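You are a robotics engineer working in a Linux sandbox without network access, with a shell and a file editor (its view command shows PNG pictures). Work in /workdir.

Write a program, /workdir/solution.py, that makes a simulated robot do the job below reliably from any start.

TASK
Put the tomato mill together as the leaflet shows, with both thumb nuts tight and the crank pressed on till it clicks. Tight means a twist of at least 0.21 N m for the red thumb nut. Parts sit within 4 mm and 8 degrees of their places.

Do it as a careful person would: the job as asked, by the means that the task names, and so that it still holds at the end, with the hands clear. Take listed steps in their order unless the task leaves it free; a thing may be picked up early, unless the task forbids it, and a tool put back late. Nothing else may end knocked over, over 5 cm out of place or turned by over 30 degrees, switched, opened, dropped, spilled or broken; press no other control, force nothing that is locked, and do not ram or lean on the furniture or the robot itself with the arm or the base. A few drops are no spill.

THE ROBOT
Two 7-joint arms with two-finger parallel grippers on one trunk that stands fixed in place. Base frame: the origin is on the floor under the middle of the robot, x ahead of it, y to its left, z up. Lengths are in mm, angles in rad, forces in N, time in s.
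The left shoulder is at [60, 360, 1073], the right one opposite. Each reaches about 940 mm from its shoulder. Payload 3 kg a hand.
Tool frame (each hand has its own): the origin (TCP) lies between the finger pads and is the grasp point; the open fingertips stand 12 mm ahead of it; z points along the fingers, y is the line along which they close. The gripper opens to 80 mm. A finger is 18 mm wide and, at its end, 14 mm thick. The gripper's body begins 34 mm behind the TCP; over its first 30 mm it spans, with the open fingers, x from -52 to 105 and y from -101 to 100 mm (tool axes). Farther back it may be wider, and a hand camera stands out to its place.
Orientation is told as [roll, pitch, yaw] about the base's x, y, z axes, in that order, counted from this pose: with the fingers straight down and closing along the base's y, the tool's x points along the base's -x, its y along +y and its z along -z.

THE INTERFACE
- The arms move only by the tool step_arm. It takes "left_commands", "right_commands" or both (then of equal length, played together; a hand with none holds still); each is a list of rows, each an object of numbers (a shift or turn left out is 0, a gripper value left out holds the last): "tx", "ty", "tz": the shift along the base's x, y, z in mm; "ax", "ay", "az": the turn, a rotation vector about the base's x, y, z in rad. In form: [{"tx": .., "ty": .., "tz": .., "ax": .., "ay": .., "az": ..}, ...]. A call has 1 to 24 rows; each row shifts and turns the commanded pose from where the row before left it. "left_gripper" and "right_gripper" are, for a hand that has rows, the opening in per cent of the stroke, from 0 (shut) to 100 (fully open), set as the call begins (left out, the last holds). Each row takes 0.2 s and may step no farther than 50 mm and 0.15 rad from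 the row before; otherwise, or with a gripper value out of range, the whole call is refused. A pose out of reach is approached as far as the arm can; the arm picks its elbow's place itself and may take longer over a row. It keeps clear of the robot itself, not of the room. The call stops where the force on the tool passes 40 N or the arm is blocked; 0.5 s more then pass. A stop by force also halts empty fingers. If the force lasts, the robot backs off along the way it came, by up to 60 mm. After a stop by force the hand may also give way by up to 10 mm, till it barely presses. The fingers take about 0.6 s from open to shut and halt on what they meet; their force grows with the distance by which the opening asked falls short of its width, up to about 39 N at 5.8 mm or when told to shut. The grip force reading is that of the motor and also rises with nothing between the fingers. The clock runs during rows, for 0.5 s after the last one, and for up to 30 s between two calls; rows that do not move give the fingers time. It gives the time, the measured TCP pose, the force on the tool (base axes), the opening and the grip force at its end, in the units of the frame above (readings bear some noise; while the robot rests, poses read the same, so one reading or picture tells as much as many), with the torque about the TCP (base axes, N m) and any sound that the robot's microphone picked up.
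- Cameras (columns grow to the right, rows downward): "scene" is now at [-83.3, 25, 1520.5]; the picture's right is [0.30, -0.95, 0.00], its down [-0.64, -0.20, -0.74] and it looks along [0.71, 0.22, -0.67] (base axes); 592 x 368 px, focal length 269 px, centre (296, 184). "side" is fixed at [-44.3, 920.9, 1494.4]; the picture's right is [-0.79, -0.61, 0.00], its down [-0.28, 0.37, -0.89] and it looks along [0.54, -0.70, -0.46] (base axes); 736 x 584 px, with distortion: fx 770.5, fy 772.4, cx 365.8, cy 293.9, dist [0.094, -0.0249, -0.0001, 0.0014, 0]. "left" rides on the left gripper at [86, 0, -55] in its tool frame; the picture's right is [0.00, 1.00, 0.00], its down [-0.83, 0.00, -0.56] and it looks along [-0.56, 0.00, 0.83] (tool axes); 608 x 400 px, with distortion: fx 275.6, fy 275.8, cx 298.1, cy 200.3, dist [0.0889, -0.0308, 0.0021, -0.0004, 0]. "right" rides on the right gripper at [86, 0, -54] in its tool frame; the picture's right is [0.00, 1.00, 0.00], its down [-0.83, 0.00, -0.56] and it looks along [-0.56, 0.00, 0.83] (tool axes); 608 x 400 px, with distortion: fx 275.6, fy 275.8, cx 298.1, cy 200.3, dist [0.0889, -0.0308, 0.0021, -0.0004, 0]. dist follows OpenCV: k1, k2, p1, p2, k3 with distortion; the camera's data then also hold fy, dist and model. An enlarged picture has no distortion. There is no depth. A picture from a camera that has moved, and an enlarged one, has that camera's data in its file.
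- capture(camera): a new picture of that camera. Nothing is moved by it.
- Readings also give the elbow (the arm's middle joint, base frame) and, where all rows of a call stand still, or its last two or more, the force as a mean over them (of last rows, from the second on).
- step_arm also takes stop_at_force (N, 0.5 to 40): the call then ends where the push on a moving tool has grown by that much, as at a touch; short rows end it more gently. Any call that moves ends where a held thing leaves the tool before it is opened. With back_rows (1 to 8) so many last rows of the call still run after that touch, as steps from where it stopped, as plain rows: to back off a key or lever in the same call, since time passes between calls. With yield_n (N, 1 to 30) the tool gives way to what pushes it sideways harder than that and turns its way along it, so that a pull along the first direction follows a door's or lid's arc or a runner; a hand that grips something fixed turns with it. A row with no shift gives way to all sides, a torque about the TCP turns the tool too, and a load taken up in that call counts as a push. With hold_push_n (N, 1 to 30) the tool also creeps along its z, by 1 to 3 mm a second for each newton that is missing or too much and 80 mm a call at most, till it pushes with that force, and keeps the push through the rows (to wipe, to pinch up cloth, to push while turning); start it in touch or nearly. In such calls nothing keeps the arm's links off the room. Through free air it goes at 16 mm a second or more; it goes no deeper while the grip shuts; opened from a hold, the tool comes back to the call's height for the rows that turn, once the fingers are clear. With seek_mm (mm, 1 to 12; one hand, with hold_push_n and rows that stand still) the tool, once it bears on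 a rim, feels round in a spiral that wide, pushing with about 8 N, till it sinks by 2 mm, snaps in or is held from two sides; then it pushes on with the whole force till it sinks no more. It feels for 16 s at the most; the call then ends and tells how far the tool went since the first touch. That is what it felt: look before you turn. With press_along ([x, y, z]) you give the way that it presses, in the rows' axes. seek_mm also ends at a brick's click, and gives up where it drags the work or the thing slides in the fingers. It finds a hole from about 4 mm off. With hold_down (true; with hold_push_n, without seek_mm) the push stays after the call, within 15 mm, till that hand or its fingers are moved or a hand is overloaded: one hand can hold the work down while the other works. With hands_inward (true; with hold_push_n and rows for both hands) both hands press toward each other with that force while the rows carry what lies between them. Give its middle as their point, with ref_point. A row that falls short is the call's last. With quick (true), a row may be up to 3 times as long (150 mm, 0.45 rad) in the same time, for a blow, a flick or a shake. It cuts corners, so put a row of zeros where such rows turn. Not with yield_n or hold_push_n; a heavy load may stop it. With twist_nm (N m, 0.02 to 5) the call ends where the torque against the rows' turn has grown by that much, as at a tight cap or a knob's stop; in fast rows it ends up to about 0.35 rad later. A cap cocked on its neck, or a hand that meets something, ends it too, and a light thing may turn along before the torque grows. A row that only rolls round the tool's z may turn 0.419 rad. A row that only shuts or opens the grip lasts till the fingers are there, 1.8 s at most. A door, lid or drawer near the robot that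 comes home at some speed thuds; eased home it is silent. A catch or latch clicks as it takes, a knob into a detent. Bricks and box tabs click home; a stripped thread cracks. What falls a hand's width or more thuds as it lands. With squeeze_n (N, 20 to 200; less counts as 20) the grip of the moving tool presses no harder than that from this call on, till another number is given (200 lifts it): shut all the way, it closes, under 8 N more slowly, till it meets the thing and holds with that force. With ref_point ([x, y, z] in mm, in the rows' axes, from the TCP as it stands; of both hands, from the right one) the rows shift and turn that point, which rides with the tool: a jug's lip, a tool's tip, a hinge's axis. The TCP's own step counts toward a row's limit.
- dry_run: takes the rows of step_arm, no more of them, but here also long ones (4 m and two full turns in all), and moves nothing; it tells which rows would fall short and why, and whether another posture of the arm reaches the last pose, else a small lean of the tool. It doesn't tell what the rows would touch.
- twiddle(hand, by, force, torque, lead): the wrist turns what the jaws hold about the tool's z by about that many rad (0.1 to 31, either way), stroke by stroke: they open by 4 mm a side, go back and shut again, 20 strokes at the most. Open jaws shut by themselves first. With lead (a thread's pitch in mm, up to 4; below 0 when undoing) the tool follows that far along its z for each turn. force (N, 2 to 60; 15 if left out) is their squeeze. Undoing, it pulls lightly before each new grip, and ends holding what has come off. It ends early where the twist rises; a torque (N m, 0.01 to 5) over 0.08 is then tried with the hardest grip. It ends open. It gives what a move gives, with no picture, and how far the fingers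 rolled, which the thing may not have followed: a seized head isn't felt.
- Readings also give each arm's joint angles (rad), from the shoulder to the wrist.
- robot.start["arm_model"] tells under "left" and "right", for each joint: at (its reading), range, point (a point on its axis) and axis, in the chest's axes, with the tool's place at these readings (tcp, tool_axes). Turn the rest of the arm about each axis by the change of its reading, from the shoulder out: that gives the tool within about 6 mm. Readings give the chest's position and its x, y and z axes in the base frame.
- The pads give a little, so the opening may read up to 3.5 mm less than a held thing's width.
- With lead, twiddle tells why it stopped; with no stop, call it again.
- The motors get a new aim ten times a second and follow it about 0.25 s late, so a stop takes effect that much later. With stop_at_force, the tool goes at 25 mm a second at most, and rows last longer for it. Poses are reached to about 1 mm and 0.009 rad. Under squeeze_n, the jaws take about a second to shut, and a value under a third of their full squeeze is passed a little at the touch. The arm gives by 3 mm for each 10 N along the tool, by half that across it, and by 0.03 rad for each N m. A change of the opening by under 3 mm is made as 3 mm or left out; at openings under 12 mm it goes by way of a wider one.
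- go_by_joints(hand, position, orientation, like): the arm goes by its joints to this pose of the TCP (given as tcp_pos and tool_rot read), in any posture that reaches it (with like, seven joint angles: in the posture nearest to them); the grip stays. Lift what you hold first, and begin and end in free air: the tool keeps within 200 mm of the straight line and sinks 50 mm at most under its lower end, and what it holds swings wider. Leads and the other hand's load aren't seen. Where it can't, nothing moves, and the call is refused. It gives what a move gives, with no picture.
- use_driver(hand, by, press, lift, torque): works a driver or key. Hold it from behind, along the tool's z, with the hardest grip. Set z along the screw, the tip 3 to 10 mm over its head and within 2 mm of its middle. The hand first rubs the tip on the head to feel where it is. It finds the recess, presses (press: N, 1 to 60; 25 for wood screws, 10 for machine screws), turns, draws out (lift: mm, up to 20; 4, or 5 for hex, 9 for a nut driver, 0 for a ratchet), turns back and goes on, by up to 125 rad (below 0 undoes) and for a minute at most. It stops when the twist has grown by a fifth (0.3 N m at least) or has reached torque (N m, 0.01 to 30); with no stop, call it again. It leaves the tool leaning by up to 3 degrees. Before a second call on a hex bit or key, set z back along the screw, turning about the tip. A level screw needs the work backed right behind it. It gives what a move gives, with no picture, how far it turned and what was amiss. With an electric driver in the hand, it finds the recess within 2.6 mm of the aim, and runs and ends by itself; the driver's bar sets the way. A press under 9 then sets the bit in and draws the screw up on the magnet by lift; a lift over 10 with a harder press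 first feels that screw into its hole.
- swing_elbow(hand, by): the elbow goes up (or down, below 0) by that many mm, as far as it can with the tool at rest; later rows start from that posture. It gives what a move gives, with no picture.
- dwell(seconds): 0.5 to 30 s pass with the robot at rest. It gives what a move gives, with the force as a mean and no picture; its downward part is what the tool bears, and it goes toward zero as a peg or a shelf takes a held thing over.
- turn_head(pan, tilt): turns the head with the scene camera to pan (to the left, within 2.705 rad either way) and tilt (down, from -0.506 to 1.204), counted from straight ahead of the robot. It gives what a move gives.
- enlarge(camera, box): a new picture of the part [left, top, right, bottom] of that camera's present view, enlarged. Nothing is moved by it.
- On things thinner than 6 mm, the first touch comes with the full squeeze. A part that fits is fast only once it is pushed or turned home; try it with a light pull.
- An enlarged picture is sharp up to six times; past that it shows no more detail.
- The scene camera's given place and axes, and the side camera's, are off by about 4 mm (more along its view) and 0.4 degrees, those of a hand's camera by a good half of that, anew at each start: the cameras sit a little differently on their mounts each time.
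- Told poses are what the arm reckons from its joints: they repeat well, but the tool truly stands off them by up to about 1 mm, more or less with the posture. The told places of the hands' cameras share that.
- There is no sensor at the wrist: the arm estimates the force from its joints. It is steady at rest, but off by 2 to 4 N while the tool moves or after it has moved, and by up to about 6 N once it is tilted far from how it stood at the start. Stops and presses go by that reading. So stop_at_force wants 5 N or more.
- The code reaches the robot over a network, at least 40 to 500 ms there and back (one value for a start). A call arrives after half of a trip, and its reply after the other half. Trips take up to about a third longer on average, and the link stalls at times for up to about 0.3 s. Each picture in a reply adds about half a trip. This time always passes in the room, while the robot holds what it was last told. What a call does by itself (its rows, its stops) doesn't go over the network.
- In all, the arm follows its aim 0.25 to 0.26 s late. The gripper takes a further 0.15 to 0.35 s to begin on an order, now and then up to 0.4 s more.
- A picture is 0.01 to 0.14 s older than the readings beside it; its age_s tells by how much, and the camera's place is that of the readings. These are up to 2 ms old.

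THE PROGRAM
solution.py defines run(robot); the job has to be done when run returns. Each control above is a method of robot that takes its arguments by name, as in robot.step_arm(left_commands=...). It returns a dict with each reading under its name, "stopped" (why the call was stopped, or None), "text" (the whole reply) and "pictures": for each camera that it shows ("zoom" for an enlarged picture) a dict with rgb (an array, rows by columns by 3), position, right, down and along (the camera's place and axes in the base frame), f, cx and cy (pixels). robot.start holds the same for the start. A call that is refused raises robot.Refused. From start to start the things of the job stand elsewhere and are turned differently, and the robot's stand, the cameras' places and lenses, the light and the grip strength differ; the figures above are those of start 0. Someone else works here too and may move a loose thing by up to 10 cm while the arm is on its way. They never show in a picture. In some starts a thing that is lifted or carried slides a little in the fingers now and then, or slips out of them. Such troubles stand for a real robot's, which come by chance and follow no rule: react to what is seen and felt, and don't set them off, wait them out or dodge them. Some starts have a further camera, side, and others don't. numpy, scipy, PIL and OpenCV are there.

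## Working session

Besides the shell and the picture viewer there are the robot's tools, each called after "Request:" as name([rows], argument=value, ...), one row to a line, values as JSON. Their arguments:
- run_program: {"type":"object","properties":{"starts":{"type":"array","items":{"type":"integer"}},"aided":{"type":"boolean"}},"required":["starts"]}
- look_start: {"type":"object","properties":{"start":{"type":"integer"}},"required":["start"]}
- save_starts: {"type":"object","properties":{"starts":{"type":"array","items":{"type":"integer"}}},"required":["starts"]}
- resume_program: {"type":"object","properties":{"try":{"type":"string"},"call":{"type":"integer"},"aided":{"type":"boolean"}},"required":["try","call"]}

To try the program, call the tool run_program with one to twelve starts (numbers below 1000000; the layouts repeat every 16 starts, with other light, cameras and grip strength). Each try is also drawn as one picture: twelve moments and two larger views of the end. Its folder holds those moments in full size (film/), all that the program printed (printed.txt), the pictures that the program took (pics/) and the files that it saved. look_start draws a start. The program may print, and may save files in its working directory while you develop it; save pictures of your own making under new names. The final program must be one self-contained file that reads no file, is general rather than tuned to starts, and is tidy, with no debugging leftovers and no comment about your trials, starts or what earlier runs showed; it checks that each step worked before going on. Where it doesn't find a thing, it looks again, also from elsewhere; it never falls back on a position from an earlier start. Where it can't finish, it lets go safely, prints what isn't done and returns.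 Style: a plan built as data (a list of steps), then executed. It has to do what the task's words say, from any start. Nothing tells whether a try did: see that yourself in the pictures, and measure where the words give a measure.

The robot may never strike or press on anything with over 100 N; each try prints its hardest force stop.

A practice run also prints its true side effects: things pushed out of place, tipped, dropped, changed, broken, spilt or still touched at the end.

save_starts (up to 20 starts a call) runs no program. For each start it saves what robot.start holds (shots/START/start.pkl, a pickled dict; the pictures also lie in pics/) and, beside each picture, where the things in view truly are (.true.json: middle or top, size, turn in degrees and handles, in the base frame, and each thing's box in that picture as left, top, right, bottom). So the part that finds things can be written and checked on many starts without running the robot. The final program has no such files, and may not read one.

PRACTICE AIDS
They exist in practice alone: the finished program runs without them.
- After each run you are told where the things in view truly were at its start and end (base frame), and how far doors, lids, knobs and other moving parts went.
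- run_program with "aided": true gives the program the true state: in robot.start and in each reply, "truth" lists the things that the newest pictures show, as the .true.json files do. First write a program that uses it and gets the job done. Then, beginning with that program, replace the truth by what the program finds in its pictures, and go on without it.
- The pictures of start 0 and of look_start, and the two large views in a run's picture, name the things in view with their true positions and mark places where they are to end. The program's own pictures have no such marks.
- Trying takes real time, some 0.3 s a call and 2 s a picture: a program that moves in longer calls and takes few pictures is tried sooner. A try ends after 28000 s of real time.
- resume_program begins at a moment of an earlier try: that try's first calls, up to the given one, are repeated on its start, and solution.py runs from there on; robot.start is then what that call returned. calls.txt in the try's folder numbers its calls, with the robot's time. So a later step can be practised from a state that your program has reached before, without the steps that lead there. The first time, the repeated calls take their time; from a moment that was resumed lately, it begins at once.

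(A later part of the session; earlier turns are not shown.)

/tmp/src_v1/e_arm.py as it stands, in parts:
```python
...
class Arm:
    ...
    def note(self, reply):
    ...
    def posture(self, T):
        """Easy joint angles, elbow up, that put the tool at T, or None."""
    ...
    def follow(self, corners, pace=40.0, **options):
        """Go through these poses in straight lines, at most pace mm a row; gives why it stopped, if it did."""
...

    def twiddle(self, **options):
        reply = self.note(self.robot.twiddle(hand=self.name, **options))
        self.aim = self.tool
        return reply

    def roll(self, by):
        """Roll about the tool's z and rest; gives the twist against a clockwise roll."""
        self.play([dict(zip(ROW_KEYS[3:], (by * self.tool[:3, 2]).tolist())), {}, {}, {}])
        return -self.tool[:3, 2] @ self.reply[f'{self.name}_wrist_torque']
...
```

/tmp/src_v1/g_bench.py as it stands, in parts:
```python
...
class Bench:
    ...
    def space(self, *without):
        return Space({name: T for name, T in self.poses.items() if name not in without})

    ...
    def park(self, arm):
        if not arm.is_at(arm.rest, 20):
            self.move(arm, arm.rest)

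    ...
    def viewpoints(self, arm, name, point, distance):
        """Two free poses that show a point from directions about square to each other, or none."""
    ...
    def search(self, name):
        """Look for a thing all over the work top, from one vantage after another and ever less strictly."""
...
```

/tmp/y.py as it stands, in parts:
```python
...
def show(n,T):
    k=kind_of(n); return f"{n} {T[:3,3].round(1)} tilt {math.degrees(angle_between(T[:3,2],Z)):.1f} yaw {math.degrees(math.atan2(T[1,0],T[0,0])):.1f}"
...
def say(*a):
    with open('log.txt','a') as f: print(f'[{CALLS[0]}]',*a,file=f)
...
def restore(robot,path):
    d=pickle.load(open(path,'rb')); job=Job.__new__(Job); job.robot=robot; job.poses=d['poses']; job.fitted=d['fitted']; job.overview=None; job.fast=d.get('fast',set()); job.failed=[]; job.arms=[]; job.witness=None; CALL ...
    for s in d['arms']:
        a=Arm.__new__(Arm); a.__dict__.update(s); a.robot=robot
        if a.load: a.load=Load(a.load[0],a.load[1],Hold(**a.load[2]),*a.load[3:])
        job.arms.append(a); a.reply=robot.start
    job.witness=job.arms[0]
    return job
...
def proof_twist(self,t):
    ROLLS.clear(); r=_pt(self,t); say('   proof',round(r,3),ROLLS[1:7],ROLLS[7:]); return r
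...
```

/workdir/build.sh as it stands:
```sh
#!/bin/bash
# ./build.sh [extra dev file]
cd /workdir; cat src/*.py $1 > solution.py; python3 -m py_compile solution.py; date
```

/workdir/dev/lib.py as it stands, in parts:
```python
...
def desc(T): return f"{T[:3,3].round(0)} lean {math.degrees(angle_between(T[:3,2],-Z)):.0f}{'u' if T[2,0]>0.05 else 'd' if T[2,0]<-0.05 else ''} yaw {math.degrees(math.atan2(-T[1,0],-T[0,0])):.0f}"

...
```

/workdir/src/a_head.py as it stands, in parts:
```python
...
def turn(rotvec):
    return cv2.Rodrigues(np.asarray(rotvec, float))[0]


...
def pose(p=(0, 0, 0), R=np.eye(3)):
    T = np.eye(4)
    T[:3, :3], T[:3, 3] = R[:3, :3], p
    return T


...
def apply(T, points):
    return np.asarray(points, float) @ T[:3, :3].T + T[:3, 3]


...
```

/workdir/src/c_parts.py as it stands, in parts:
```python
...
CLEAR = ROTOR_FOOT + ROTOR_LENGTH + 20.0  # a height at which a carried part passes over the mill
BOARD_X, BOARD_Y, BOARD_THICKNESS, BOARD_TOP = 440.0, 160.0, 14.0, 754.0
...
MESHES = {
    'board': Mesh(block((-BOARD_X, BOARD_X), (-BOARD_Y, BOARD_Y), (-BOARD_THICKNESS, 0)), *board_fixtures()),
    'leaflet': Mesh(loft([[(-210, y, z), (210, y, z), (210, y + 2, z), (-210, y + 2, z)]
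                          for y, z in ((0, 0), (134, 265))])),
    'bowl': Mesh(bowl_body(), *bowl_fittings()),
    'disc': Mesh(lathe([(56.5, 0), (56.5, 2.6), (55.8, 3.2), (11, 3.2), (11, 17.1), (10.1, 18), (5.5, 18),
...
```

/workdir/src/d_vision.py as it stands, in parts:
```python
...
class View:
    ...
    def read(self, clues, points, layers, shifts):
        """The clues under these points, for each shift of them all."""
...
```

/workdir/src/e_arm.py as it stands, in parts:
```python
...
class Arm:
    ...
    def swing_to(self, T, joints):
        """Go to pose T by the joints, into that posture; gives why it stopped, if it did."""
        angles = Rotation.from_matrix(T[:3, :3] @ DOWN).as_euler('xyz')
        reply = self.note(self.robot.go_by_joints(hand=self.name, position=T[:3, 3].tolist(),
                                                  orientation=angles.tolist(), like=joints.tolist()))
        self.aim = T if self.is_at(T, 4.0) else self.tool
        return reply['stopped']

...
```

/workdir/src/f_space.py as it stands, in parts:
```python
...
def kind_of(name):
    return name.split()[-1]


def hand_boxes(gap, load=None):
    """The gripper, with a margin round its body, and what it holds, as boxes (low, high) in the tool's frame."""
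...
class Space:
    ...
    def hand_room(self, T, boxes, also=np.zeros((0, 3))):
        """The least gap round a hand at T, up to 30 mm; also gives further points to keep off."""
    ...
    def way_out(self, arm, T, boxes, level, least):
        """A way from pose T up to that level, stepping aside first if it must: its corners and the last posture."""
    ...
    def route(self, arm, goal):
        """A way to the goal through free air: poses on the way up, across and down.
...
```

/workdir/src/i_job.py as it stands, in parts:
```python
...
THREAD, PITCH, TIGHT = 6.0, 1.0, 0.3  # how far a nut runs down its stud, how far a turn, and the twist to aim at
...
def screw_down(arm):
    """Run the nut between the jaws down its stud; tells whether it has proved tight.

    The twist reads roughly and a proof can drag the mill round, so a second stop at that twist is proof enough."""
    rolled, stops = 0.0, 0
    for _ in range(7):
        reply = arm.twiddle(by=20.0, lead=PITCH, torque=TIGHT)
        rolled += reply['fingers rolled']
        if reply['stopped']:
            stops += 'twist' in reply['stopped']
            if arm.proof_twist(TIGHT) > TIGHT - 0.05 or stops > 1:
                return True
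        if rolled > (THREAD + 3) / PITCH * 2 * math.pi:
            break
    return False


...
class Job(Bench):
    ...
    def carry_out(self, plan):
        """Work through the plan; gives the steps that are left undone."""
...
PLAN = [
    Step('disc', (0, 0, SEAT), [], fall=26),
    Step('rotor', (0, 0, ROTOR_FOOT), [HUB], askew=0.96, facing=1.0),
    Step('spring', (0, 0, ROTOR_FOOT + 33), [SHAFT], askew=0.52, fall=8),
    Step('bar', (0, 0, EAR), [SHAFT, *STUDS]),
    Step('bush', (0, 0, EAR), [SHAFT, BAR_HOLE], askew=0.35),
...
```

Request:
resume_program(try="048_start346", call=646)

```text
start 346: the program ran to its end; ended at 1282 s after 2 calls; force stops 0; side effects: none; picture: runs/050_start346/film.png
truly, at the start (base frame, mm): tomato mill bowl middle [533.0, -29.0, 829.0], turned -88.0 degrees; sieve disc middle [383.0, 347.0, 763.0], turned -74.0 degrees; mill rotor middle [699.0, 269.0, 794.0], turned -125.0 degrees; short spring middle [637.0, 369.0, 771.0], turned 59.0 degrees; cross bar middle [636.0, -326.0, 764.0], turned -88.0 degrees; bearing bush middle [635.0, 133.0, 761.0], turned -177.0 degrees; red thumb nut middle [507.0, -204.0, 762.0], turned -117.0 degrees; red thumb nut middle [554.0, -405.0, 762.0], turned -101.0 degrees; mill crank middle [475.0, -324.0, 767.0], turned 43.0 degrees
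truly, at the end (base frame, mm): tomato mill bowl middle [533.0, -28.0, 829.0], turned -88.0 degrees; sieve disc middle [561.0, -27.0, 825.0], turned -28.0 degrees; mill rotor middle [561.0, -28.0, 871.0], turned -88.0 degrees; short spring middle [561.0, -27.0, 871.0], turned 124.0 degrees; cross bar middle [561.0, -27.0, 891.0], turned -88.0 degrees; bearing bush middle [561.0, -27.0, 896.0], turned -141.0 degrees; red thumb nut middle [557.0, 83.0, 902.0], turned -132.0 degrees; red thumb nut middle [566.0, -137.0, 902.0], turned 121.0 degrees; mill crank middle [475.0, -324.0, 767.0], turned 43.0 degrees; grey prep board middle [527.0, -29.0, 754.0], turned -88.0 degrees; leaflet middle [848.0, -317.0, 873.0], turned -89.0 degrees
os: [566.3, -137.0, 912.5]
right_tool_rot: [0.008, -0.005, -1.377]
right_force: [-0.4, -0.7, -0.5]
right_mean force: [-0.24, -0.74, -0.56]
right_wrist_torque: [-0.06, -0.1, -0.08]
right_finger_gap: 44.7
right_finger_force: 0.0
right_joint angles: [0.443, 0.237, -0.028, 2.21, -0.002, 0.688, 1.796]
right_elbow: [200.2, -296.0, 1360.9]
chest position: [-0.0, -0.0, 1073.1]
chest axes: [[1.0, 0.0, 0.0], [0.0, 1.0, 0.0], [0.0, 0.0, 1.0]]
head pan, tilt: [0.023, 0.862]
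fingers rolled: 15.708
strokes: 6
[ 566. -137.  912.] lean 1 yaw -79 44.7 [ 0.44  0.24 -0.03  2.21 -0.    0.69  1.8 ]
 -0.243]
right_force: [-0.3, -2.0, -1.2]
right_mean force: [-0.28, -2.09, -1.21]
right_wrist_torque: [0.05, -0.09, 0.0]
right_finger_gap: 44.7
right_finger_force: 0.0
right_joint angles: [0.318, 0.241, 0.099, 2.206, -0.066, 0.691, 0.709]
right_elbow: [204.8, -304.0, 1360.0]
chest position: [-0.0, -0.0, 1073.1]
chest axes: [[1.0, 0.0, 0.0], [0.0, 1.0, 0.0], [0.0, 0.0, 1.0]]
head pan, tilt: [0.023, 0.862]
fingers rolled: 5.445
strokes: 4
stopped: the twist at the wrist rose to the torque asked for [ 566.8 -137.4  911.8] 44.7
end cpu 1 MB 89
```

```bash
cd /workdir; cat > /tmp/x.py <<'E'
import glob
def _run(robot):
    r=robot.dwell(seconds=0.5); job=restore(robot,sorted(glob.glob('/workdir/runs/040_start208/cp_*first_nut.pkl'))[0])
    for a in job.arms: a.note(r); a.aim=a.tool
    arm=min(job.arms,key=lambda a:a.tool[2,3])
    def tw(**k):
        t=arm.reply['time']; r=arm.twiddle(**k); print(k['by'],round(r['time']-t),r['fingers rolled'],r['strokes'],r['stopped'],arm.tool[:3,3],arm.gap,round(arm.joints[6],2)); return r
    for k in range(9):
        r=tw(by=20.0,lead=PITCH,torque=TIGHT)
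        if arm.gap<20: break
        tw(by=-3.0,lead=-PITCH,force=45)
E
cat dev/x_log.py /tmp/x.py > /tmp/y.py; ./build.sh /tmp/y.py
```

```text
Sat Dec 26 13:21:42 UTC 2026
```

Request:
resume_program(try="048_start346", call=646)

```text
start 346: the program ran to its end; ended at 1638 s after 19 calls; force stops 0; side effects: none; picture: runs/051_start346/film.png
truly, at the start (base frame, mm): tomato mill bowl middle [533.0, -29.0, 829.0], turned -88.0 degrees; sieve disc middle [383.0, 347.0, 763.0], turned -74.0 degrees; mill rotor middle [699.0, 269.0, 794.0], turned -125.0 degrees; short spring middle [637.0, 369.0, 771.0], turned 59.0 degrees; cross bar middle [636.0, -326.0, 764.0], turned -88.0 degrees; bearing bush middle [635.0, 133.0, 761.0], turned -177.0 degrees; red thumb nut middle [507.0, -204.0, 762.0], turned -117.0 degrees; red thumb nut middle [554.0, -405.0, 762.0], turned -101.0 degrees; mill crank middle [475.0, -324.0, 767.0], turned 43.0 degrees
truly, at the end (base frame, mm): tomato mill bowl middle [532.0, -32.0, 829.0], turned -89.0 degrees; sieve disc middle [561.0, -32.0, 825.0], turned -30.0 degrees; mill rotor middle [560.0, -32.0, 871.0], turned -90.0 degrees; short spring middle [560.0, -32.0, 871.0], turned 122.0 degrees; cross bar middle [561.0, -32.0, 891.0], turned -89.0 degrees; bearing bush middle [560.0, -32.0, 896.0], turned -142.0 degrees; red thumb nut middle [560.0, 78.0, 902.0], turned -134.0 degrees; red thumb nut middle [562.0, -142.0, 903.0], turned -80.0 degrees; mill crank middle [475.0, -324.0, 767.0], turned 43.0 degrees; grey prep board middle [527.0, -29.0, 754.0], turned -88.0 degrees; leaflet middle [848.0, -317.0, 873.0], turned -89.0 degrees
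20.0 37 5.445 4 the twist at the wrist rose to the torque asked for [ 566.8 -137.4  911.8] 44.7 0.71
-3.0 18 -3.002 3 None [ 566.2 -137.6  912.2] 44.5 -2.18
20.0 17 2.793 3 the twist at the wrist rose to the torque asked for [ 566.3 -137.9  912. ] 44.7 -0.28
-3.0 18 -3.002 3 None [ 566.2 -137.9  912.1] 44.5 -3.16
20.0 17 2.88 3 the twist at the wrist rose to the torque asked for [ 565.8 -137.7  912. ] 44.7 -1.28
-3.0 29 -3.002 4 None [ 565.3 -139.   911.9] 44.5 -2.08
20.0 17 2.793 3 the twist at the wrist rose to the torque asked for [ 565.1 -139.2  911.9] 44.7 -0.28
-3.0 18 -3.002 3 None [ 564.9 -139.4  911.9] 44.5 -3.12
20.0 17 2.897 3 the twist at the wrist rose to the torque asked for [ 564.9 -138.9  911.7] 44.7 -1.25
-3.0 29 -3.002 4 None [ 564.6 -140.7  911.4] 44.5 -2.09
20.0 17 2.793 3 the twist at the wrist rose to the torque asked for [ 564.3 -140.7  911.6] 44.7 -0.24
-3.0 20 -3.002 3 None [ 563.8 -140.9  911.7] 44.5 -3.09
20.0 17 2.897 3 the twist at the wrist rose to the torque asked for [ 564.  -141.1  911.7] 44.7 -1.29
-3.0 30 -3.002 4 None [ 563.3 -141.2  911.8] 44.5 -2.14
20.0 17 2.793 3 the twist at the wrist rose to the torque asked for [ 563.5 -141.1  912. ] 45.0 -0.19
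-3.0 18 -3.002 3 None [ 562.6 -141.6  912.2] 44.5 -3.07
20.0 26 2.88 4 the twist at the wrist rose to the torque asked for [ 562.7 -142.1  912.1] 44.7 -2.12
-3.0 30 -3.002 4 None [ 561.7 -143.1  912.3] 44.5 -2.88
end cpu 1 MB 89
```

```bash
cd /workdir && grep -h "twiddle" runs/*/log.txt | grep -o "'stopped': [^,]*," | sort | uniq -c; python3 - <<'E'
def sub(path,a,b):
    s=open(path).read(); assert s.count(a)==1,(path,a,s.count(a)); open(path,'w').write(s.replace(a,b))
sub('src/i_job.py','''    rolled, stops = 0.0, 0
    for _ in range(7):
        reply = arm.twiddle(by=20.0, lead=PITCH, torque=TIGHT)
        rolled += reply['fingers rolled']
        if reply['stopped']:
            stops += 'twist' in reply['stopped']
            if arm.proof_twist(TIGHT) > TIGHT - 0.05 or stops > 1:
                return True
        if rolled > (THREAD + 3) / PITCH * 2 * math.pi:
            break
    return False
''','''    to_go, stops = (THREAD / PITCH + 0.4) * 2 * math.pi, 0
    for _ in range(8):
        reply = arm.twiddle(by=float(np.clip(to_go, 3.0, 20.0)), lead=PITCH, torque=TIGHT)
        to_go -= reply['fingers rolled']
        if reply['stopped']:
            if 'twist' not in reply['stopped']:
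                break
            stops += 1
            if arm.proof_twist(TIGHT) > TIGHT - 0.05 or stops > 1:
                return True
    return False
''')
E
cat > /tmp/x.py <<'E'
E
cat dev/x_log.py > /tmp/y.py; ./build.sh /tmp/y.py; awk 'length>120' src/*.py
```

```text
      2 'stopped': 'the jaws are shut,
    107 'stopped': 'the twist at the wrist rose to the torque asked for',
    179 'stopped': None,
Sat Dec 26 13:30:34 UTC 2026
    """The shift that takes the mill best away from these places, with nothing in its way and its feet level, or None."""
```

```bash
cd /workdir && python3 - <<'E'
def sub(path,a,b):
    s=open(path).read(); assert s.count(a)==1,(path,a,s.count(a)); open(path,'w').write(s.replace(a,b))
sub('src/h_grips.py','"""The shift that takes the mill best away from these places, with nothing in its way and its feet level, or None."""','"""The shift that takes the mill best away from these places with nothing in its way and no step down, or None."""')
E
awk 'length>120' src/*.py; ./build.sh dev/x_log.py
```

```text
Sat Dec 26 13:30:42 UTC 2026
```

Request:
run_program(starts=[348,349,352,353,354,355])

```text
start 348: the program ran to its end; ended at 1513 s after 782 calls; force stops 0; side effects: none; picture: runs/052_start348/film.png
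truly, at the start (base frame, mm): tomato mill bowl middle [501.0, 30.0, 829.0], turned -90.0 degrees; sieve disc middle [394.0, 410.0, 763.0], turned 13.0 degrees; mill rotor middle [395.0, 275.0, 800.0], turned -108.0 degrees; short spring middle [528.0, 432.0, 771.0], turned 42.0 degrees; cross bar middle [595.0, -270.0, 764.0], turned -90.0 degrees; bearing bush middle [587.0, 199.0, 761.0], turned -36.0 degrees; red thumb nut middle [324.0, -82.0, 752.0], turned -22.0 degrees; red thumb nut middle [504.0, -334.0, 762.0], turned 8.0 degrees; mill crank middle [366.0, -275.0, 767.0], turned -177.0 degrees; grey prep board middle [495.0, 30.0, 754.0], turned -90.0 degrees
truly, at the end (base frame, mm): tomato mill bowl middle [500.0, 32.0, 829.0], turned -91.0 degrees; sieve disc middle [529.0, 32.0, 825.0], turned 39.0 degrees; mill rotor middle [530.0, 31.0, 871.0], turned -93.0 degrees; short spring middle [530.0, 31.0, 871.0], turned -140.0 degrees; cross bar middle [529.0, 32.0, 891.0], turned -91.0 degrees; bearing bush middle [530.0, 31.0, 897.0], turned -14.0 degrees; red thumb nut middle [527.0, -79.0, 902.0], turned 88.0 degrees; red thumb nut middle [532.0, 141.0, 902.0], turned -50.0 degrees; mill crank middle [529.0, -3.0, 928.0], turned -92.0 degrees
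The mill is put together.
end cpu 105 MB 260

start 349: the program ran to its end; ended at 1867 s after 792 calls; force stops 0; side effects: none; picture: runs/052_start349/film.png
truly, at the start (base frame, mm): tomato mill bowl middle [551.0, -20.0, 829.0], turned -90.0 degrees; sieve disc middle [399.0, 282.0, 763.0], turned 63.0 degrees; mill rotor middle [710.0, 337.0, 797.0], turned -162.0 degrees; short spring middle [584.0, 390.0, 771.0], turned -141.0 degrees; cross bar middle [645.0, -320.0, 764.0], turned -90.0 degrees; bearing bush middle [344.0, 165.0, 747.0], turned -177.0 degrees; red thumb nut middle [573.0, -210.0, 762.0], turned 135.0 degrees; red thumb nut middle [387.0, -199.0, 762.0], turned -171.0 degrees; mill crank middle [466.0, -370.0, 767.0], turned -54.0 degrees; grey prep board middle [545.0, -20.0, 754.0], turned -90.0 degrees
truly, at the end (base frame, mm): tomato mill bowl middle [552.0, -18.0, 829.0], turned -92.0 degrees; sieve disc middle [581.0, -18.0, 825.0], turned -44.0 degrees; mill rotor middle [581.0, -20.0, 871.0], turned -94.0 degrees; short spring middle [582.0, -18.0, 872.0], turned 123.0 degrees; cross bar middle [580.0, -19.0, 891.0], turned -92.0 degrees; bearing bush middle [580.0, -20.0, 896.0], turned 156.0 degrees; red thumb nut middle [578.0, -129.0, 902.0], turned -8.0 degrees; red thumb nut middle [583.0, 91.0, 902.0], turned -5.0 degrees; mill crank middle [578.0, -53.0, 927.0], turned -93.0 degrees
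The mill is put together.
end cpu 99 MB 259

start 352: the program ran to its end; ended at 1723 s after 878 calls; force stops 0; side effects: none; picture: runs/052_start352/film.png
truly, at the start (base frame, mm): tomato mill bowl middle [692.0, -1.0, 829.0], turned -90.0 degrees; sieve disc middle [607.0, 222.0, 763.0], turned 97.0 degrees; mill rotor middle [853.0, 274.0, 796.0], turned 167.0 degrees; short spring middle [843.0, 355.0, 771.0], turned -109.0 degrees; cross bar middle [788.0, -301.0, 764.0], turned -90.0 degrees; bearing bush middle [675.0, 396.0, 761.0], turned -55.0 degrees; red thumb nut middle [667.0, -287.0, 762.0], turned -138.0 degrees; red thumb nut middle [683.0, -175.0, 762.0], turned -3.0 degrees; mill crank middle [599.0, -264.0, 767.0], turned 93.0 degrees
truly, at the end (base frame, mm): tomato mill bowl middle [689.0, -4.0, 829.0], turned -91.0 degrees; sieve disc middle [718.0, -4.0, 825.0], turned 173.0 degrees; mill rotor middle [719.0, -5.0, 872.0], turned 164.0 degrees; short spring middle [719.0, -6.0, 872.0], turned 52.0 degrees; cross bar middle [718.0, -5.0, 891.0], turned -91.0 degrees; bearing bush middle [720.0, -6.0, 897.0], turned -68.0 degrees; red thumb nut middle [716.0, -115.0, 902.0], turned -26.0 degrees; red thumb nut middle [720.0, 105.0, 902.0], turned 103.0 degrees; mill crank middle [743.0, -31.0, 927.0], turned -46.0 degrees
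first nut: the first nut is not where it was
second nut: the right hand has no free way
second nut: the right hand has no free way
The mill is put together.
end cpu 123 MB 249

start 353: the program ran to its end; ended at 1807 s after 852 calls; force stops 0; side effects: none; picture: runs/052_start353/film.png
truly, at the start (base frame, mm): tomato mill bowl middle [651.0, -20.0, 829.0], turned -90.0 degrees; sieve disc middle [634.0, 233.0, 763.0], turned 113.0 degrees; mill rotor middle [749.0, 393.0, 800.0], turned 99.0 degrees; short spring middle [777.0, 149.0, 771.0], turned 3.0 degrees; cross bar middle [745.0, -320.0, 764.0], turned -90.0 degrees; bearing bush middle [530.0, 366.0, 761.0], turned -70.0 degrees; red thumb nut middle [575.0, -188.0, 762.0], turned -3.0 degrees; red thumb nut middle [697.0, -324.0, 762.0], turned -105.0 degrees; mill crank middle [502.0, -325.0, 767.0], turned -102.0 degrees; grey prep board middle [645.0, -20.0, 754.0], turned -90.0 degrees
truly, at the end (base frame, mm): tomato mill bowl middle [648.0, -19.0, 829.0], turned -92.0 degrees; sieve disc middle [678.0, -19.0, 825.0], turned 138.0 degrees; mill rotor middle [678.0, -21.0, 871.0], turned -91.0 degrees; short spring middle [678.0, -22.0, 871.0], turned 101.0 degrees; cross bar middle [677.0, -19.0, 891.0], turned -91.0 degrees; bearing bush middle [678.0, -20.0, 897.0], turned 21.0 degrees; red thumb nut middle [680.0, 90.0, 902.0], turned -5.0 degrees; red thumb nut middle [674.0, -130.0, 902.0], turned 156.0 degrees; mill crank middle [678.0, -55.0, 927.0], turned -91.0 degrees
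second nut: the second nut has slipped out
The mill is put together.
end cpu 106 MB 262

start 354: the program ran to its end; ended at 1587 s after 918 calls; force stops 0; side effects: none; picture: runs/052_start354/film.png
truly, at the start (base frame, mm): tomato mill bowl middle [601.0, -20.0, 829.0], turned -90.0 degrees; sieve disc middle [475.0, 354.0, 763.0], turned -58.0 degrees; mill rotor middle [770.0, 260.0, 790.0], turned 2.0 degrees; short spring middle [642.0, 131.0, 771.0], turned 5.0 degrees; cross bar middle [695.0, -320.0, 764.0], turned -90.0 degrees; bearing bush middle [722.0, 350.0, 761.0], turned 75.0 degrees; red thumb nut middle [547.0, -296.0, 762.0], turned -177.0 degrees; red thumb nut middle [564.0, -358.0, 762.0], turned -158.0 degrees; mill crank middle [428.0, -265.0, 759.0], turned -165.0 degrees
truly, at the end (base frame, mm): tomato mill bowl middle [599.0, -20.0, 829.0], turned -90.0 degrees; sieve disc middle [629.0, -20.0, 825.0], turned -11.0 degrees; mill rotor middle [630.0, -22.0, 871.0], turned -90.0 degrees; short spring middle [630.0, -20.0, 872.0], turned -98.0 degrees; cross bar middle [629.0, -21.0, 891.0], turned 90.0 degrees; bearing bush middle [630.0, -22.0, 896.0], turned 67.0 degrees; red thumb nut middle [629.0, 90.0, 902.0], turned 110.0 degrees; red thumb nut middle [628.0, -130.0, 902.0], turned 72.0 degrees; mill crank middle [630.0, -56.0, 927.0], turned -89.0 degrees
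bar: the bar has slipped out
crank: the crank has slipped out
The mill is put together.
end cpu 124 MB 261

start 355: the program ran to its end; ended at 1650 s after 944 calls; force stops 0; side effects: none; picture: runs/052_start355/film.png
truly, at the start (base frame, mm): tomato mill bowl middle [501.0, 30.0, 829.0], turned -90.0 degrees; sieve disc middle [392.0, 287.0, 763.0], turned -122.0 degrees; mill rotor middle [679.0, 307.0, 793.0], turned -160.0 degrees; short spring middle [399.0, 407.0, 771.0], turned 75.0 degrees; cross bar middle [595.0, -270.0, 764.0], turned -90.0 degrees; bearing bush middle [650.0, 392.0, 761.0], turned -4.0 degrees; red thumb nut middle [422.0, -316.0, 762.0], turned -127.0 degrees; red thumb nut middle [541.0, -182.0, 762.0], turned -54.0 degrees; mill crank middle [532.0, -351.0, 767.0], turned 109.0 degrees; grey prep board middle [495.0, 30.0, 754.0], turned -90.0 degrees
truly, at the end (base frame, mm): tomato mill bowl middle [500.0, 31.0, 829.0], turned -91.0 degrees; sieve disc middle [530.0, 32.0, 825.0], turned -143.0 degrees; mill rotor middle [530.0, 30.0, 871.0], turned -90.0 degrees; short spring middle [531.0, 31.0, 872.0], turned -179.0 degrees; cross bar middle [530.0, 31.0, 891.0], turned -91.0 degrees; bearing bush middle [530.0, 30.0, 897.0], turned -24.0 degrees; red thumb nut middle [531.0, 141.0, 902.0], turned 91.0 degrees; red thumb nut middle [528.0, -79.0, 902.0], turned -172.0 degrees; mill crank middle [531.0, -4.0, 927.0], turned -90.0 degrees
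bush: the bush has slipped out
first nut: the first nut is not where it was
The mill is put together.
end cpu 111 MB 263
```

```bash
cd /workdir; grep -n "" runs/052_start352/log.txt | sed -n '/STEP first nut/,$p' | cut -c1-200 | grep -v "mark \|TOP" | head -70
```

```text
100:[475] STEP first nut
101:[483]   id 0.78 nut [ 683.3 -175.4  753.3] tilt 0.0 yaw 160.4
102:[483] MOVE first nut right c4.4 ask 5 [ 683. -175.  769.] lean 5d yaw 90 -> relay t0 [589. 142. 769.] lean 5d yaw -30 4.3s
103:[488]    confirm 0.04 n1 d [-0.7   1.4   0.03] r [-0.08 -0.3   0.01]
104:[488] SETBACK Setback('the first nut is not where it was')
105:[496]   id 0.74 bowl [720.5  -1.8 753.7] tilt 0.1 yaw -89.7
106:[496] STEP first nut
107:[505]   id 0.00 nut [ 669.8 -184.9  784.6] tilt 145.7 yaw 22.8
108:[556]   id 0.78 nut [ 635.2 -197.2  753.2] tilt 0.0 yaw -55.6
109:[556] MOVE first nut left c2.2 ask 5 [ 635. -197.  769.] lean 5d yaw -90 -> relay t0 [589. 232. 769.] lean 5d yaw -30 1.9s
110:[563]    confirm 0.81 n1 d [-0.45  0.6   0.8 ] r [-0.13  0.25 -0.21]
111:[575]    release first nut [-234.2 -130.     0.5] tilt 0.2 yaw 94.1 F [0.1, 1.2, -1.1] gap 29.2
112:[577] STEP first nut
113:[584]   id 0.82 nut [589.3 231.3 753.7] tilt 0.0 yaw 2.0
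114:[584] MOVE first nut left c0.0 ask 0 [589. 231. 769.] lean 0 yaw -90 -> FIT [720. 109. 909.] lean 0 yaw -2 0.2s
115:[591]   id 0.74 bowl [720.5  -1.4 753.9] tilt 0.1 yaw -89.7
120:[607]    confirm 0.81 n1 d [-0.03  0.12  0.55] r [ 0.02  0.09 -0.03]
121:[620]    sight_load 0.78 n1 d [ 0.14  0.04 -0.23] r [ 0.24  0.25 -0.04]
122:[620]    sight_load 0.78 n1 d [ 0.2   0.02 -0.28] r [ 0.26  0.38 -0.02]
123:[622]    confirm 0.65 n1 d [ 0.49 -0.31  0.01] r [ 0.02  0.02 -0.01]
124:[625]    release first nut [-109.9    0.1  146.1] tilt 0.1 yaw -179.6 F [-0.4, 2.4, 2.8] gap 29.2
125:[626]    * twiddle [] left [720.0, 108.9, 913.0] F [-0.6, 0.4, 0.0] M [-0.39, -0.11, 0.13] gap 45.5 {'stopped': None, 'fingers rolled': 19.722, 'strokes': 7}
126:[627]    * twiddle [] left [718.5, 109.7, 911.6] F [-0.6, 0.8, -1.0] M [-0.36, -0.14, 0.05] gap 45.2 {'stopped': None, 'fingers rolled': 15.708, 'strokes': 6}
127:[628]    * twiddle [] left [718.9, 110.0, 911.2] F [-0.8, 0.8, -1.2] M [-0.35, 0.03, 0.22] gap 45.8 {'stopped': 'the twist at the wrist rose to the torque asked for', 'fingers rolled': 2.356, 'str
128:[652]    proof 0.393 [0.01, 0.1, 0.14, 0.07, -0.01, 0.05] [0.39, 0.23, 0.13, 0.0, 0.27, 0.37, 0.37, 0.4, 0.25, 0.34, 0.19, 0.35, 0.41, 0.48, 0.57]
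129:[661]   id 0.73 bowl [719.9  -0.2 753.9] tilt 0.1 yaw -89.0
130:[661] STEP first nut
131:[667]   id 0.79 nut [717.8 110.3 893.4] tilt 0.0 yaw 94.8
132:[667] FITTED first nut [-0.2 -0.1  0.1] tilt 0.1 yaw -176.2
133:[667] STEP second nut
134:[675]   id 0.84 nut [ 666.7 -287.4  753.8] tilt 0.0 yaw 110.1
135:[675] MOVE second nut right c0.0 ask 0 [ 667. -287.  769.] lean 0 yaw 150 -> FIT [ 722. -110.  909.] lean 0 yaw -49 0.2s
136:[682]   id 0.76 bowl [720.3  -0.1 753.1] tilt 0.2 yaw -88.9
141:[697]    confirm 0.83 n1 d [ 0.33 -0.33  0.37] r [ 0.01 -0.06  0.29]
142:[710]    sight_load 0.80 n1 d [-0.04 -0.02  0.03] r [ 0.1  -0.09 -0.04]
143:[710]    sight_load 0.80 n1 d [-0.18 -0.01  0.13] r [ 0.08 -0.22 -0.01]
144:[712]    confirm 0.69 n1 d [-0.86  0.57 -0.03] r [0.   0.01 0.02]
145:[718]    * step_arm ['stop_at_force'] right [722.0, -110.6, 916.1] F [-0.6, -0.5, 2.7] M [-0.03, 0.06, 0.43] gap 28.5 {'stopped': 'the force on the tool changed by as much as was asked; the comman
146:[718]    release second nut [110.5  -0.8 146.9] tilt 0.3 yaw 0.5 F [-0.6, -0.5, 2.7] gap 28.5
147:[719]    * twiddle [] right [721.4, -111.0, 914.2] F [0.3, 3.3, 0.6] M [-0.36, -0.02, 0.14] gap 44.8 {'stopped': None, 'fingers rolled': 16.406, 'strokes': 6}
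148:[720]    * twiddle [] right [721.3, -111.4, 912.2] F [0.8, 1.9, -0.1] M [-0.1, -0.13, 0.03] gap 44.8 {'stopped': None, 'fingers rolled': 15.708, 'strokes': 6}
149:[721]    * twiddle [] right [721.8, -111.6, 911.3] F [1.5, 2.1, 1.5] M [-0.22, 0.03, 0.2] gap 44.5 {'stopped': 'the twist at the wrist rose to the torque asked for', 'fingers rolled': 5.62, 'strok
150:[746]    proof 0.23 [0.24, 0.03, 0.26, 0.35, 0.16, 0.25] [0.14, 0.2, 0.2, 0.08, 0.28, 0.54, 0.4, 0.69, 0.37, 0.38, 0.32, 0.67, 0.42, 0.52, 0.37, 0.47]
151:[747]    * twiddle [] right [719.1, -113.0, 911.4] F [0.5, 0.7, -0.3] M [-0.11, -0.17, 0.08] gap 45.5 {'stopped': None, 'fingers rolled': 3.002, 'strokes': 6}
152:[748]    * twiddle [] right [717.7, -113.3, 911.8] F [-0.2, 3.5, 1.0] M [-0.52, -0.16, 0.18] gap 45.8 {'stopped': 'the twist at the wrist rose to the torque asked for', 'fingers rolled': 2.461, 's
153:[773]    proof 0.043 [0.25, 0.2, 0.27, 0.13, 0.31, 0.07] [-0.05, 0.17, 0.04, 0.19, 0.37, 0.48, 0.34, 0.35, 0.29, 0.35, 0.32, 0.33, 0.13, 0.36, 0.27, 0.24]
154:[775] SETBACK Setback('the right hand has no free way')
155:[775] STEP second nut
156:[775] SETBACK Setback('the right hand has no free way')
157:[782]   id 0.74 bowl [718.5  -5.1 753.2] tilt 0.1 yaw -91.0
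158:[782] STEP second nut
159:[788]   id 0.75 nut [ 716.5 -115.5  893.5] tilt 0.0 yaw 0.8
160:[788] FITTED second nut [ 0.  -0.4  1. ] tilt 0.1 yaw 91.8
161:[788] STEP crank
162:[795]   id 0.68 crank [ 579.5 -298.1  762.9] tilt 81.2 yaw 94.0
163:[795] MOVE crank right c5.3 ask 55 [ 609. -233.  770.] lean 26d yaw -176 -> relay t5 [ 650. -293.  789.] lean 50u yaw 120 1.0s
164:[801]    confirm 0.76 n1 d [-1.11 -0.45  0.62] r [-0.91  0.44  0.02]
165:[809]    release crank [ 320.4 -118.1    1. ] tilt 4.9 yaw 119.5 F [0.2, 0.5, -1.2] gap 23.5
166:[811] STEP crank
167:[818]   id 0.72 crank [ 594.8 -322.5  753.3] tilt 0.0 yaw 27.4
168:[818] MOVE crank right c2.2 ask 0 [ 595. -323.  767.] lean 0 yaw 27 -> FIT [719.  -5. 918.] lean 0 yaw -46 0.3s
169:[825]   id 0.76 bowl [718.1  -5.5 753.4] tilt 0.1 yaw -91.0
174:[840]    confirm 0.73 n1 d [ 0.84 -0.11 -0.  ] r [-0.02 -0.22  0.07]
175:[853]    sight_load 0.63 n1 d [ 0.19 -0.01 -0.59] r [ 0.13 -0.54  0.3 ]
176:[853]    sight_load 0.64 n1 d [ 0.45 -0.01 -0.76] r [ 0.15 -0.54  0.29]
177:[855]    confirm 0.69 n1 d [ 0.15 -0.05  0.4 ] r [-0.01 -0.03  0.02]
178:[861]    release crank [  0.5   0.4 153.7] tilt 0.3 yaw 44.6 F [0.9, 1.1, 2.1] gap 21.5
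179:[862]    * step_arm ['hold_push_n'] right [719.9, -4.6, 919.0] F [-2.4, -0.1, 25.3] M [-0.56, 0.26, 0.39] gap 21.8 {'stopped': None, 'heard': 'snap'}
180:[871]   id 0.76 bowl [718.2  -5.2 753.4] tilt 0.1 yaw -91.0
181:[871] STEP crank
```

```bash
cd /workdir && awk '{print $1,$2,$4}' runs/048_start348/calls.txt | sed -n '440,560p' | tr '\n' ';' | sed 's/step_arm/s/g; s/enlarge/E/g; s/dwell/d/g; s/go_by_joints/J/g'
```

```text
440 654.4 E;441 655.7 d;442 655.9 E;443 660.9 J;444 662.1 d;445 662.2 E;446 663.5 d;447 663.6 E;448 666.6 J;449 667.8 d;450 668.0 E;451 669.2 d;452 669.3 E;453 671.8 s;454 672.7 s;455 674.6 J;456 676.1 s;457 677.3 d;458 677.4 E;459 679.1 s;460 680.5 J;461 682.8 s;462 684.0 d;463 684.1 E;464 687.4 J;465 688.6 d;466 688.7 E;467 692.1 J;468 693.6 s;469 694.7 d;470 694.9 E;471 696.3 s;472 699.5 J;473 701.5 s;474 702.7 d;475 702.9 E;476 705.0 s;477 707.6 J;478 708.8 d;479 709.0 E;480 710.2 d;481 710.4 E;482 711.6 d;483 711.8 E;484 713.0 d;485 713.2 E;486 714.5 d;487 714.6 E;488 715.9 d;489 716.0 E;490 717.3 d;491 717.5 E;492 718.7 d;493 718.8 E;494 720.1 d;495 720.3 E;496 721.5 d;497 721.7 E;498 723.6 J;499 724.8 d;500 724.9 E;501 726.2 d;502 726.3 E;503 727.5 d;504 727.7 E;505 728.9 d;506 729.1 E;507 730.4 d;508 730.5 E;509 731.7 d;510 731.9 E;511 733.2 d;512 733.4 E;513 734.6 d;514 734.8 E;515 736.0 d;516 736.2 E;517 737.5 d;518 737.7 E;519 742.4 J;520 744.4 J;521 745.6 s;522 746.8 d;523 747.0 E;524 750.1 J;525 751.3 d;526 751.5 E;527 770.5 s;528 771.9 J;529 773.0 d;530 773.2 E;531 776.4 J;532 777.6 d;533 777.8 E;534 780.2 J;535 781.3 s;536 782.5 d;537 782.7 E;538 785.9 J;539 787.0 d;540 787.2 E;541 806.6 s;542 808.0 J;543 809.1 d;544 809.3 E;545 812.5 J;546 813.7 d;547 813.9 E;548 816.2 J;549 817.3 s;550 818.4 d;551 818.6 E;552 821.8 J;553 823.0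 d;554 823.1 E;555 841.3 s;556 842.6 J;557 843.8 d;558 844.0 E;559 847.3 J;560 848.4 d;
```

```bash
cd /workdir && grep -n "^77[0-9] " runs/052_start352/all.txt | cut -c1-260; cat > /tmp/m6.py <<'E'
import sys; sys.path.insert(0,'/workdir/dev')
from lib import *
job=restore('/workdir/runs/052_start352/cp_775_second_nut.pkl'); arm=job.arms[1]
print(desc(arm.aim),arm.joints,arm.gap,arm.model['range'].T, job.poses['second nut'][:3,3])
sp=job.space(); boxes=hand_boxes(arm.gap); print(sp.hand_room(arm.aim,boxes))
for lv in BOARD_TOP+CLEAR+12+np.array([25,75,135,0,-60]):
    w,q=sp.way_out(arm,arm.aim,boxes,lv,6); print(lv,w and [desc(T) for T in w],q)
for name in ('bowl','second nut'):
    kind=kind_of(name); point, radius = apply(job.poses[name], MESHES[kind].middle), min(MESHES[kind].radius, 118) + 14
    for T in job.viewpoints(arm,name,point,150+1.2*radius):
        try: r=sp.route(arm,T); print(name,desc(T),'ok')
        except Setback as e: print(name,desc(T),e,arm.posture(T))
E
python3 /tmp/m6.py
```

```text
424:770 step_arm right 4 [0 0 0] {} [717.4, -113.7, 911.5] [0.0, -0.003, -2.032] F [-2.7, 2.5, 1.8] gap 29.0 elbow [263.9, -174.1, 1247.8] None 
425:771 step_arm right 4 [0 0 0] {} [717.6, -113.9, 911.5] [0.004, -0.004, -2.065] F [-0.7, 0.7, -1.7] gap 29.0 elbow [259.8, -162.9, 1239.9] None 
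426:772 step_arm right 4 [0 0 0] {} [717.4, -113.9, 911.5] [0.004, -0.01, -2.105] F [-1.6, 1.2, -1.1] gap 29.0 elbow [256.1, -151.9, 1231.0] None 
427:773 step_arm right 5 [0 0 0] {'right_gripper': 57.25} [718.0, -113.5, 912.0] [0.005, -0.007, -2.105] F [0.9, 2.4, -0.1] gap 46.0 elbow [256.1, -151.9, 1231.0] None 
428:774 step_arm right 5 [0 0 0] {'right_gripper': 71.25} [718.0, -113.5, 912.0] [0.005, -0.007, -2.105] F [1.0, 2.4, -0.2] gap 57.0 elbow [256.1, -151.9, 1231.0] None 
429:775 step_arm right 4 [-0.1  0.3 45. ] {} [717.5, -112.8, 956.6] [0.005, -0.005, -2.105] F [0.0, 2.6, 1.1] gap 57.0 elbow [246.9, -151.1, 1241.0] None 
430:776 step_arm right 18 [-88.2 106.3  85.2] {} [630.0, -6.4, 1041.3] [0.002, 0.0, 0.12] F [1.1, 1.8, 1.2] gap 57.0 elbow [196.0, -196.1, 1320.9] None 
431:777 step_arm right 5 [0 0 0] {'right_gripper': 100.0} [629.8, -6.2, 1041.4] [0.003, 0.0, 0.119] F [1.8, 2.6, 1.3] gap 80.0 elbow [196.0, -196.1, 1320.9] None 
[ 718. -113.  957.] lean 0 yaw -121 [ 1.09  0.88 -1.02  1.48  0.77  1.22  2.07] 57.0 [[-2.86 -1.73 -2.86  0.1  -2.86 -0.58 -3.65]
 [ 2.86  1.73  2.86  3.04  2.86  3.12  2.08]] [ 722.15 -110.91  899.79]
30.0
977.0 None None
1027.0 None None
1087.0 None None
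952.0 ['[ 718. -113.  957.] lean 0 yaw -121'] [ 1.09  0.88 -1.02  1.48  0.77  1.22  2.07]
892.0 ['[ 718. -113.  957.] lean 0 yaw -121'] [ 1.09  0.88 -1.02  1.48  0.77  1.22  2.07]
bowl [ 629.   -7. 1042.] lean 0 yaw 7 the right hand has no free way [ 0.51  0.4   0.06  1.6  -0.02  1.14  0.45]
bowl [ 699.  -62. 1042.] lean 0 yaw 98 the right hand has no free way [ 0.36  0.52  0.09  1.41 -0.05  1.21 -1.25]
second nut [ 721. -107. 1015.] lean 0 yaw -48 the right hand has no free way [ 0.36  0.55  0.    1.44 -0.    1.16  1.21]
second nut [ 719. -112. 1015.] lean 0 yaw 44 the right hand has no free way [ 0.31  0.53  0.06  1.46 -0.03  1.15 -0.38]
```

```bash
cd /workdir && python3 - <<'E'
import glob,re,ast
for d in sorted(glob.glob('runs/040_*')+glob.glob('runs/052_*')+glob.glob('runs/035_*')):
    L={int(l.split()[0]):l for l in open(d+'/all.txt')}
    last=None; out=[]
    for l in open(d+'/log.txt'):
        m=re.match(r'\[(\d+)\]\s+\* twiddle',l)
        if m: last=int(m[1])
        m=re.match(r'\[(\d+)\]\s+proof (\S+)',l)
        if m:
            e=lambda c: ast.literal_eval(re.search(r'elbow (\[.*?\])',L[c])[1])
            a,b=e(last),e(int(m[1])); out.append(f"{m[2]}:{sum((x-y)**2 for x,y in zip(a,b))**.5:.0f}")
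    print(d[5:],' '.join(out))
E
```

```text
035_start100 0.286:9 0.324:8
035_start101 0.346:6 0.326:0
035_start102 
035_start103 0.302:3 0.316:1
035_start105 0.331:6 0.349:1
035_start108 0.319:3 0.32:6
035_start109 0.36:2 0.302:3
035_start111 0.314:1 0.309:1
040_start208 0.304:6 0.045:9 0.329:4
040_start209 0.32:4 0.361:3
040_start210 0.158:8 0.382:1 0.332:4
040_start211 0.159:8 0.199:9 0.302:5 0.332:1
040_start212 0.33:8 0.406:5
040_start213 0.333:2 0.315:1
040_start214 0.318:2 0.364:2
040_start218 0.338:3 0.301:2
052_start348 0.33:6 0.186:3 0.324:1
052_start349 0.33:2 0.334:2
052_start352 0.393:8 0.23:8 0.043:97
052_start353 0.401:6 0.335:3
052_start354 0.3:6 0.306:1
052_start355 0.334:6 0.306:2
```

```bash
cd /workdir && python3 - <<'E'
def sub(path,a,b):
    s=open(path).read(); assert s.count(a)==1,(path,a,s.count(a)); open(path,'w').write(s.replace(a,b))
sub('src/e_arm.py','''    def twiddle(self, **options):
        reply = self.note(self.robot.twiddle(hand=self.name, **options))
        self.aim = self.tool
        return reply
''','''    def twiddle(self, **options):
        """Turn what lies between the jaws, then roll the open hand till its wrist is well inside its range."""
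        reply = self.note(self.robot.twiddle(hand=self.name, **options))
        self.aim, (low, high) = self.tool, self.model['range'][6]
        back = np.clip(self.joints[6], low + 1.2, high - 1.2) - self.joints[6]
        self.follow([self.aim @ pose(R=turn(Z * back))])
        return reply
''')
E
cat > /tmp/x.py <<'E'
def _run(robot):
    r=robot.dwell(seconds=0.5); job=restore(robot,'/workdir/runs/052_start348/'+CP)
    for a in job.arms:
        a.note(r); a.aim=a.tool
    job.carry_out(PLAN[4:5])
    say('done',job.fitted,show('bowl',job.poses['bowl']))
    for a in job.arms: job.park(a)
E
ls runs/052_start348/cp_*bush*; grep -n "cal " runs/052_start348/log.txt; grep -n "STEP bush" -A8 runs/052_start348/log.txt | head -12
```

```text
runs/052_start348/cp_424_bush.pkl
runs/052_start348/cp_487_bush.pkl
2:[88]   cal 5 [ 0.01 -0.06  0.03] [-0.01  0.09 -0.14] bowl [529.5  29.6 754. ] tilt 0.2 yaw -89.9
3:[108]   cal 5 [ 0.04  0.03 -0.03] [0.06 0.08 0.07] bowl [529.6  30.1 754.1] tilt 0.2 yaw -89.9
80:[424] STEP bush
81-[433]   id 0.83 bush [586.9 198.7 754.1] tilt 0.0 yaw -1.1
82-[433] MOVE bush left c0.0 ask 0 [587. 199. 773.] lean 0 yaw -120 -> FIT [530.  31. 907.] lean 0 yaw -89 0.3s
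83-[440]   id 0.73 bowl [530.4  29.6 754.3] tilt 0.2 yaw -89.8
84-[455]    mark 0.66 n1 d [-0.41 -0.2   0.44] r [-0.02  0.03 -0.  ]
85-[455]    mark 0.80 n1 d [ 0.59 -0.11  0.72] r [ 0.04 -0.03  0.  ]
86-[455]    mark 0.82 n1 d [-0.19 -0.32 -0.18] r [-0.01  0.14 -0.  ]
87-[455]    TOP rotor [530.06  30.01 920.98] d [-0.14 -0.17  0.02]
88-[455]    mark 0.88 n1 d [-3.32  1.29  4.15] r [ 0.06 -0.02  0.  ]
--
98:[487] STEP bush
99-[494]   id 0.68 bush [529.7  30.1 889.3] tilt 0.0 yaw 30.0
```

```bash
cd /workdir && sed -i "1i CP='cp_424_bush.pkl'" /tmp/x.py && cat dev/x_log.py /tmp/x.py > /tmp/y.py; ./build.sh /tmp/y.py
```

```text
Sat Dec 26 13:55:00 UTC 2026
```

Request:
resume_program(try="048_start348", call=526)

```text
start 348: the program ran to its end; ended at 1236 s after 316 calls; force stops 0; side effects: none; picture: runs/053_start348/film.png
truly, at the start (base frame, mm): tomato mill bowl middle [501.0, 30.0, 829.0], turned -90.0 degrees; sieve disc middle [394.0, 410.0, 763.0], turned 13.0 degrees; mill rotor middle [395.0, 275.0, 800.0], turned -108.0 degrees; short spring middle [528.0, 432.0, 771.0], turned 42.0 degrees; cross bar middle [595.0, -270.0, 764.0], turned -90.0 degrees; bearing bush middle [587.0, 199.0, 761.0], turned -36.0 degrees; red thumb nut middle [324.0, -82.0, 752.0], turned -22.0 degrees; red thumb nut middle [504.0, -334.0, 762.0], turned 8.0 degrees; mill crank middle [366.0, -275.0, 767.0], turned -177.0 degrees; grey prep board middle [495.0, 30.0, 754.0], turned -90.0 degrees
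truly, at the end (base frame, mm): tomato mill bowl middle [499.0, -5.0, 829.0], turned -81.0 degrees; sieve disc middle [528.0, 1.0, 825.0], turned 76.0 degrees; mill rotor middle [528.0, 0.0, 871.0], turned -80.0 degrees; short spring middle [527.0, -1.0, 871.0], turned 84.0 degrees; cross bar middle [527.0, -1.0, 891.0], turned -81.0 degrees; bearing bush middle [528.0, 0.0, 897.0], turned -25.0 degrees; red thumb nut middle [324.0, -82.0, 752.0], turned -22.0 degrees; red thumb nut middle [504.0, -334.0, 762.0], turned 7.0 degrees; mill crank middle [366.0, -275.0, 767.0], turned -177.0 degrees
bush: the bush does not go down
end cpu 68 MB 243
```

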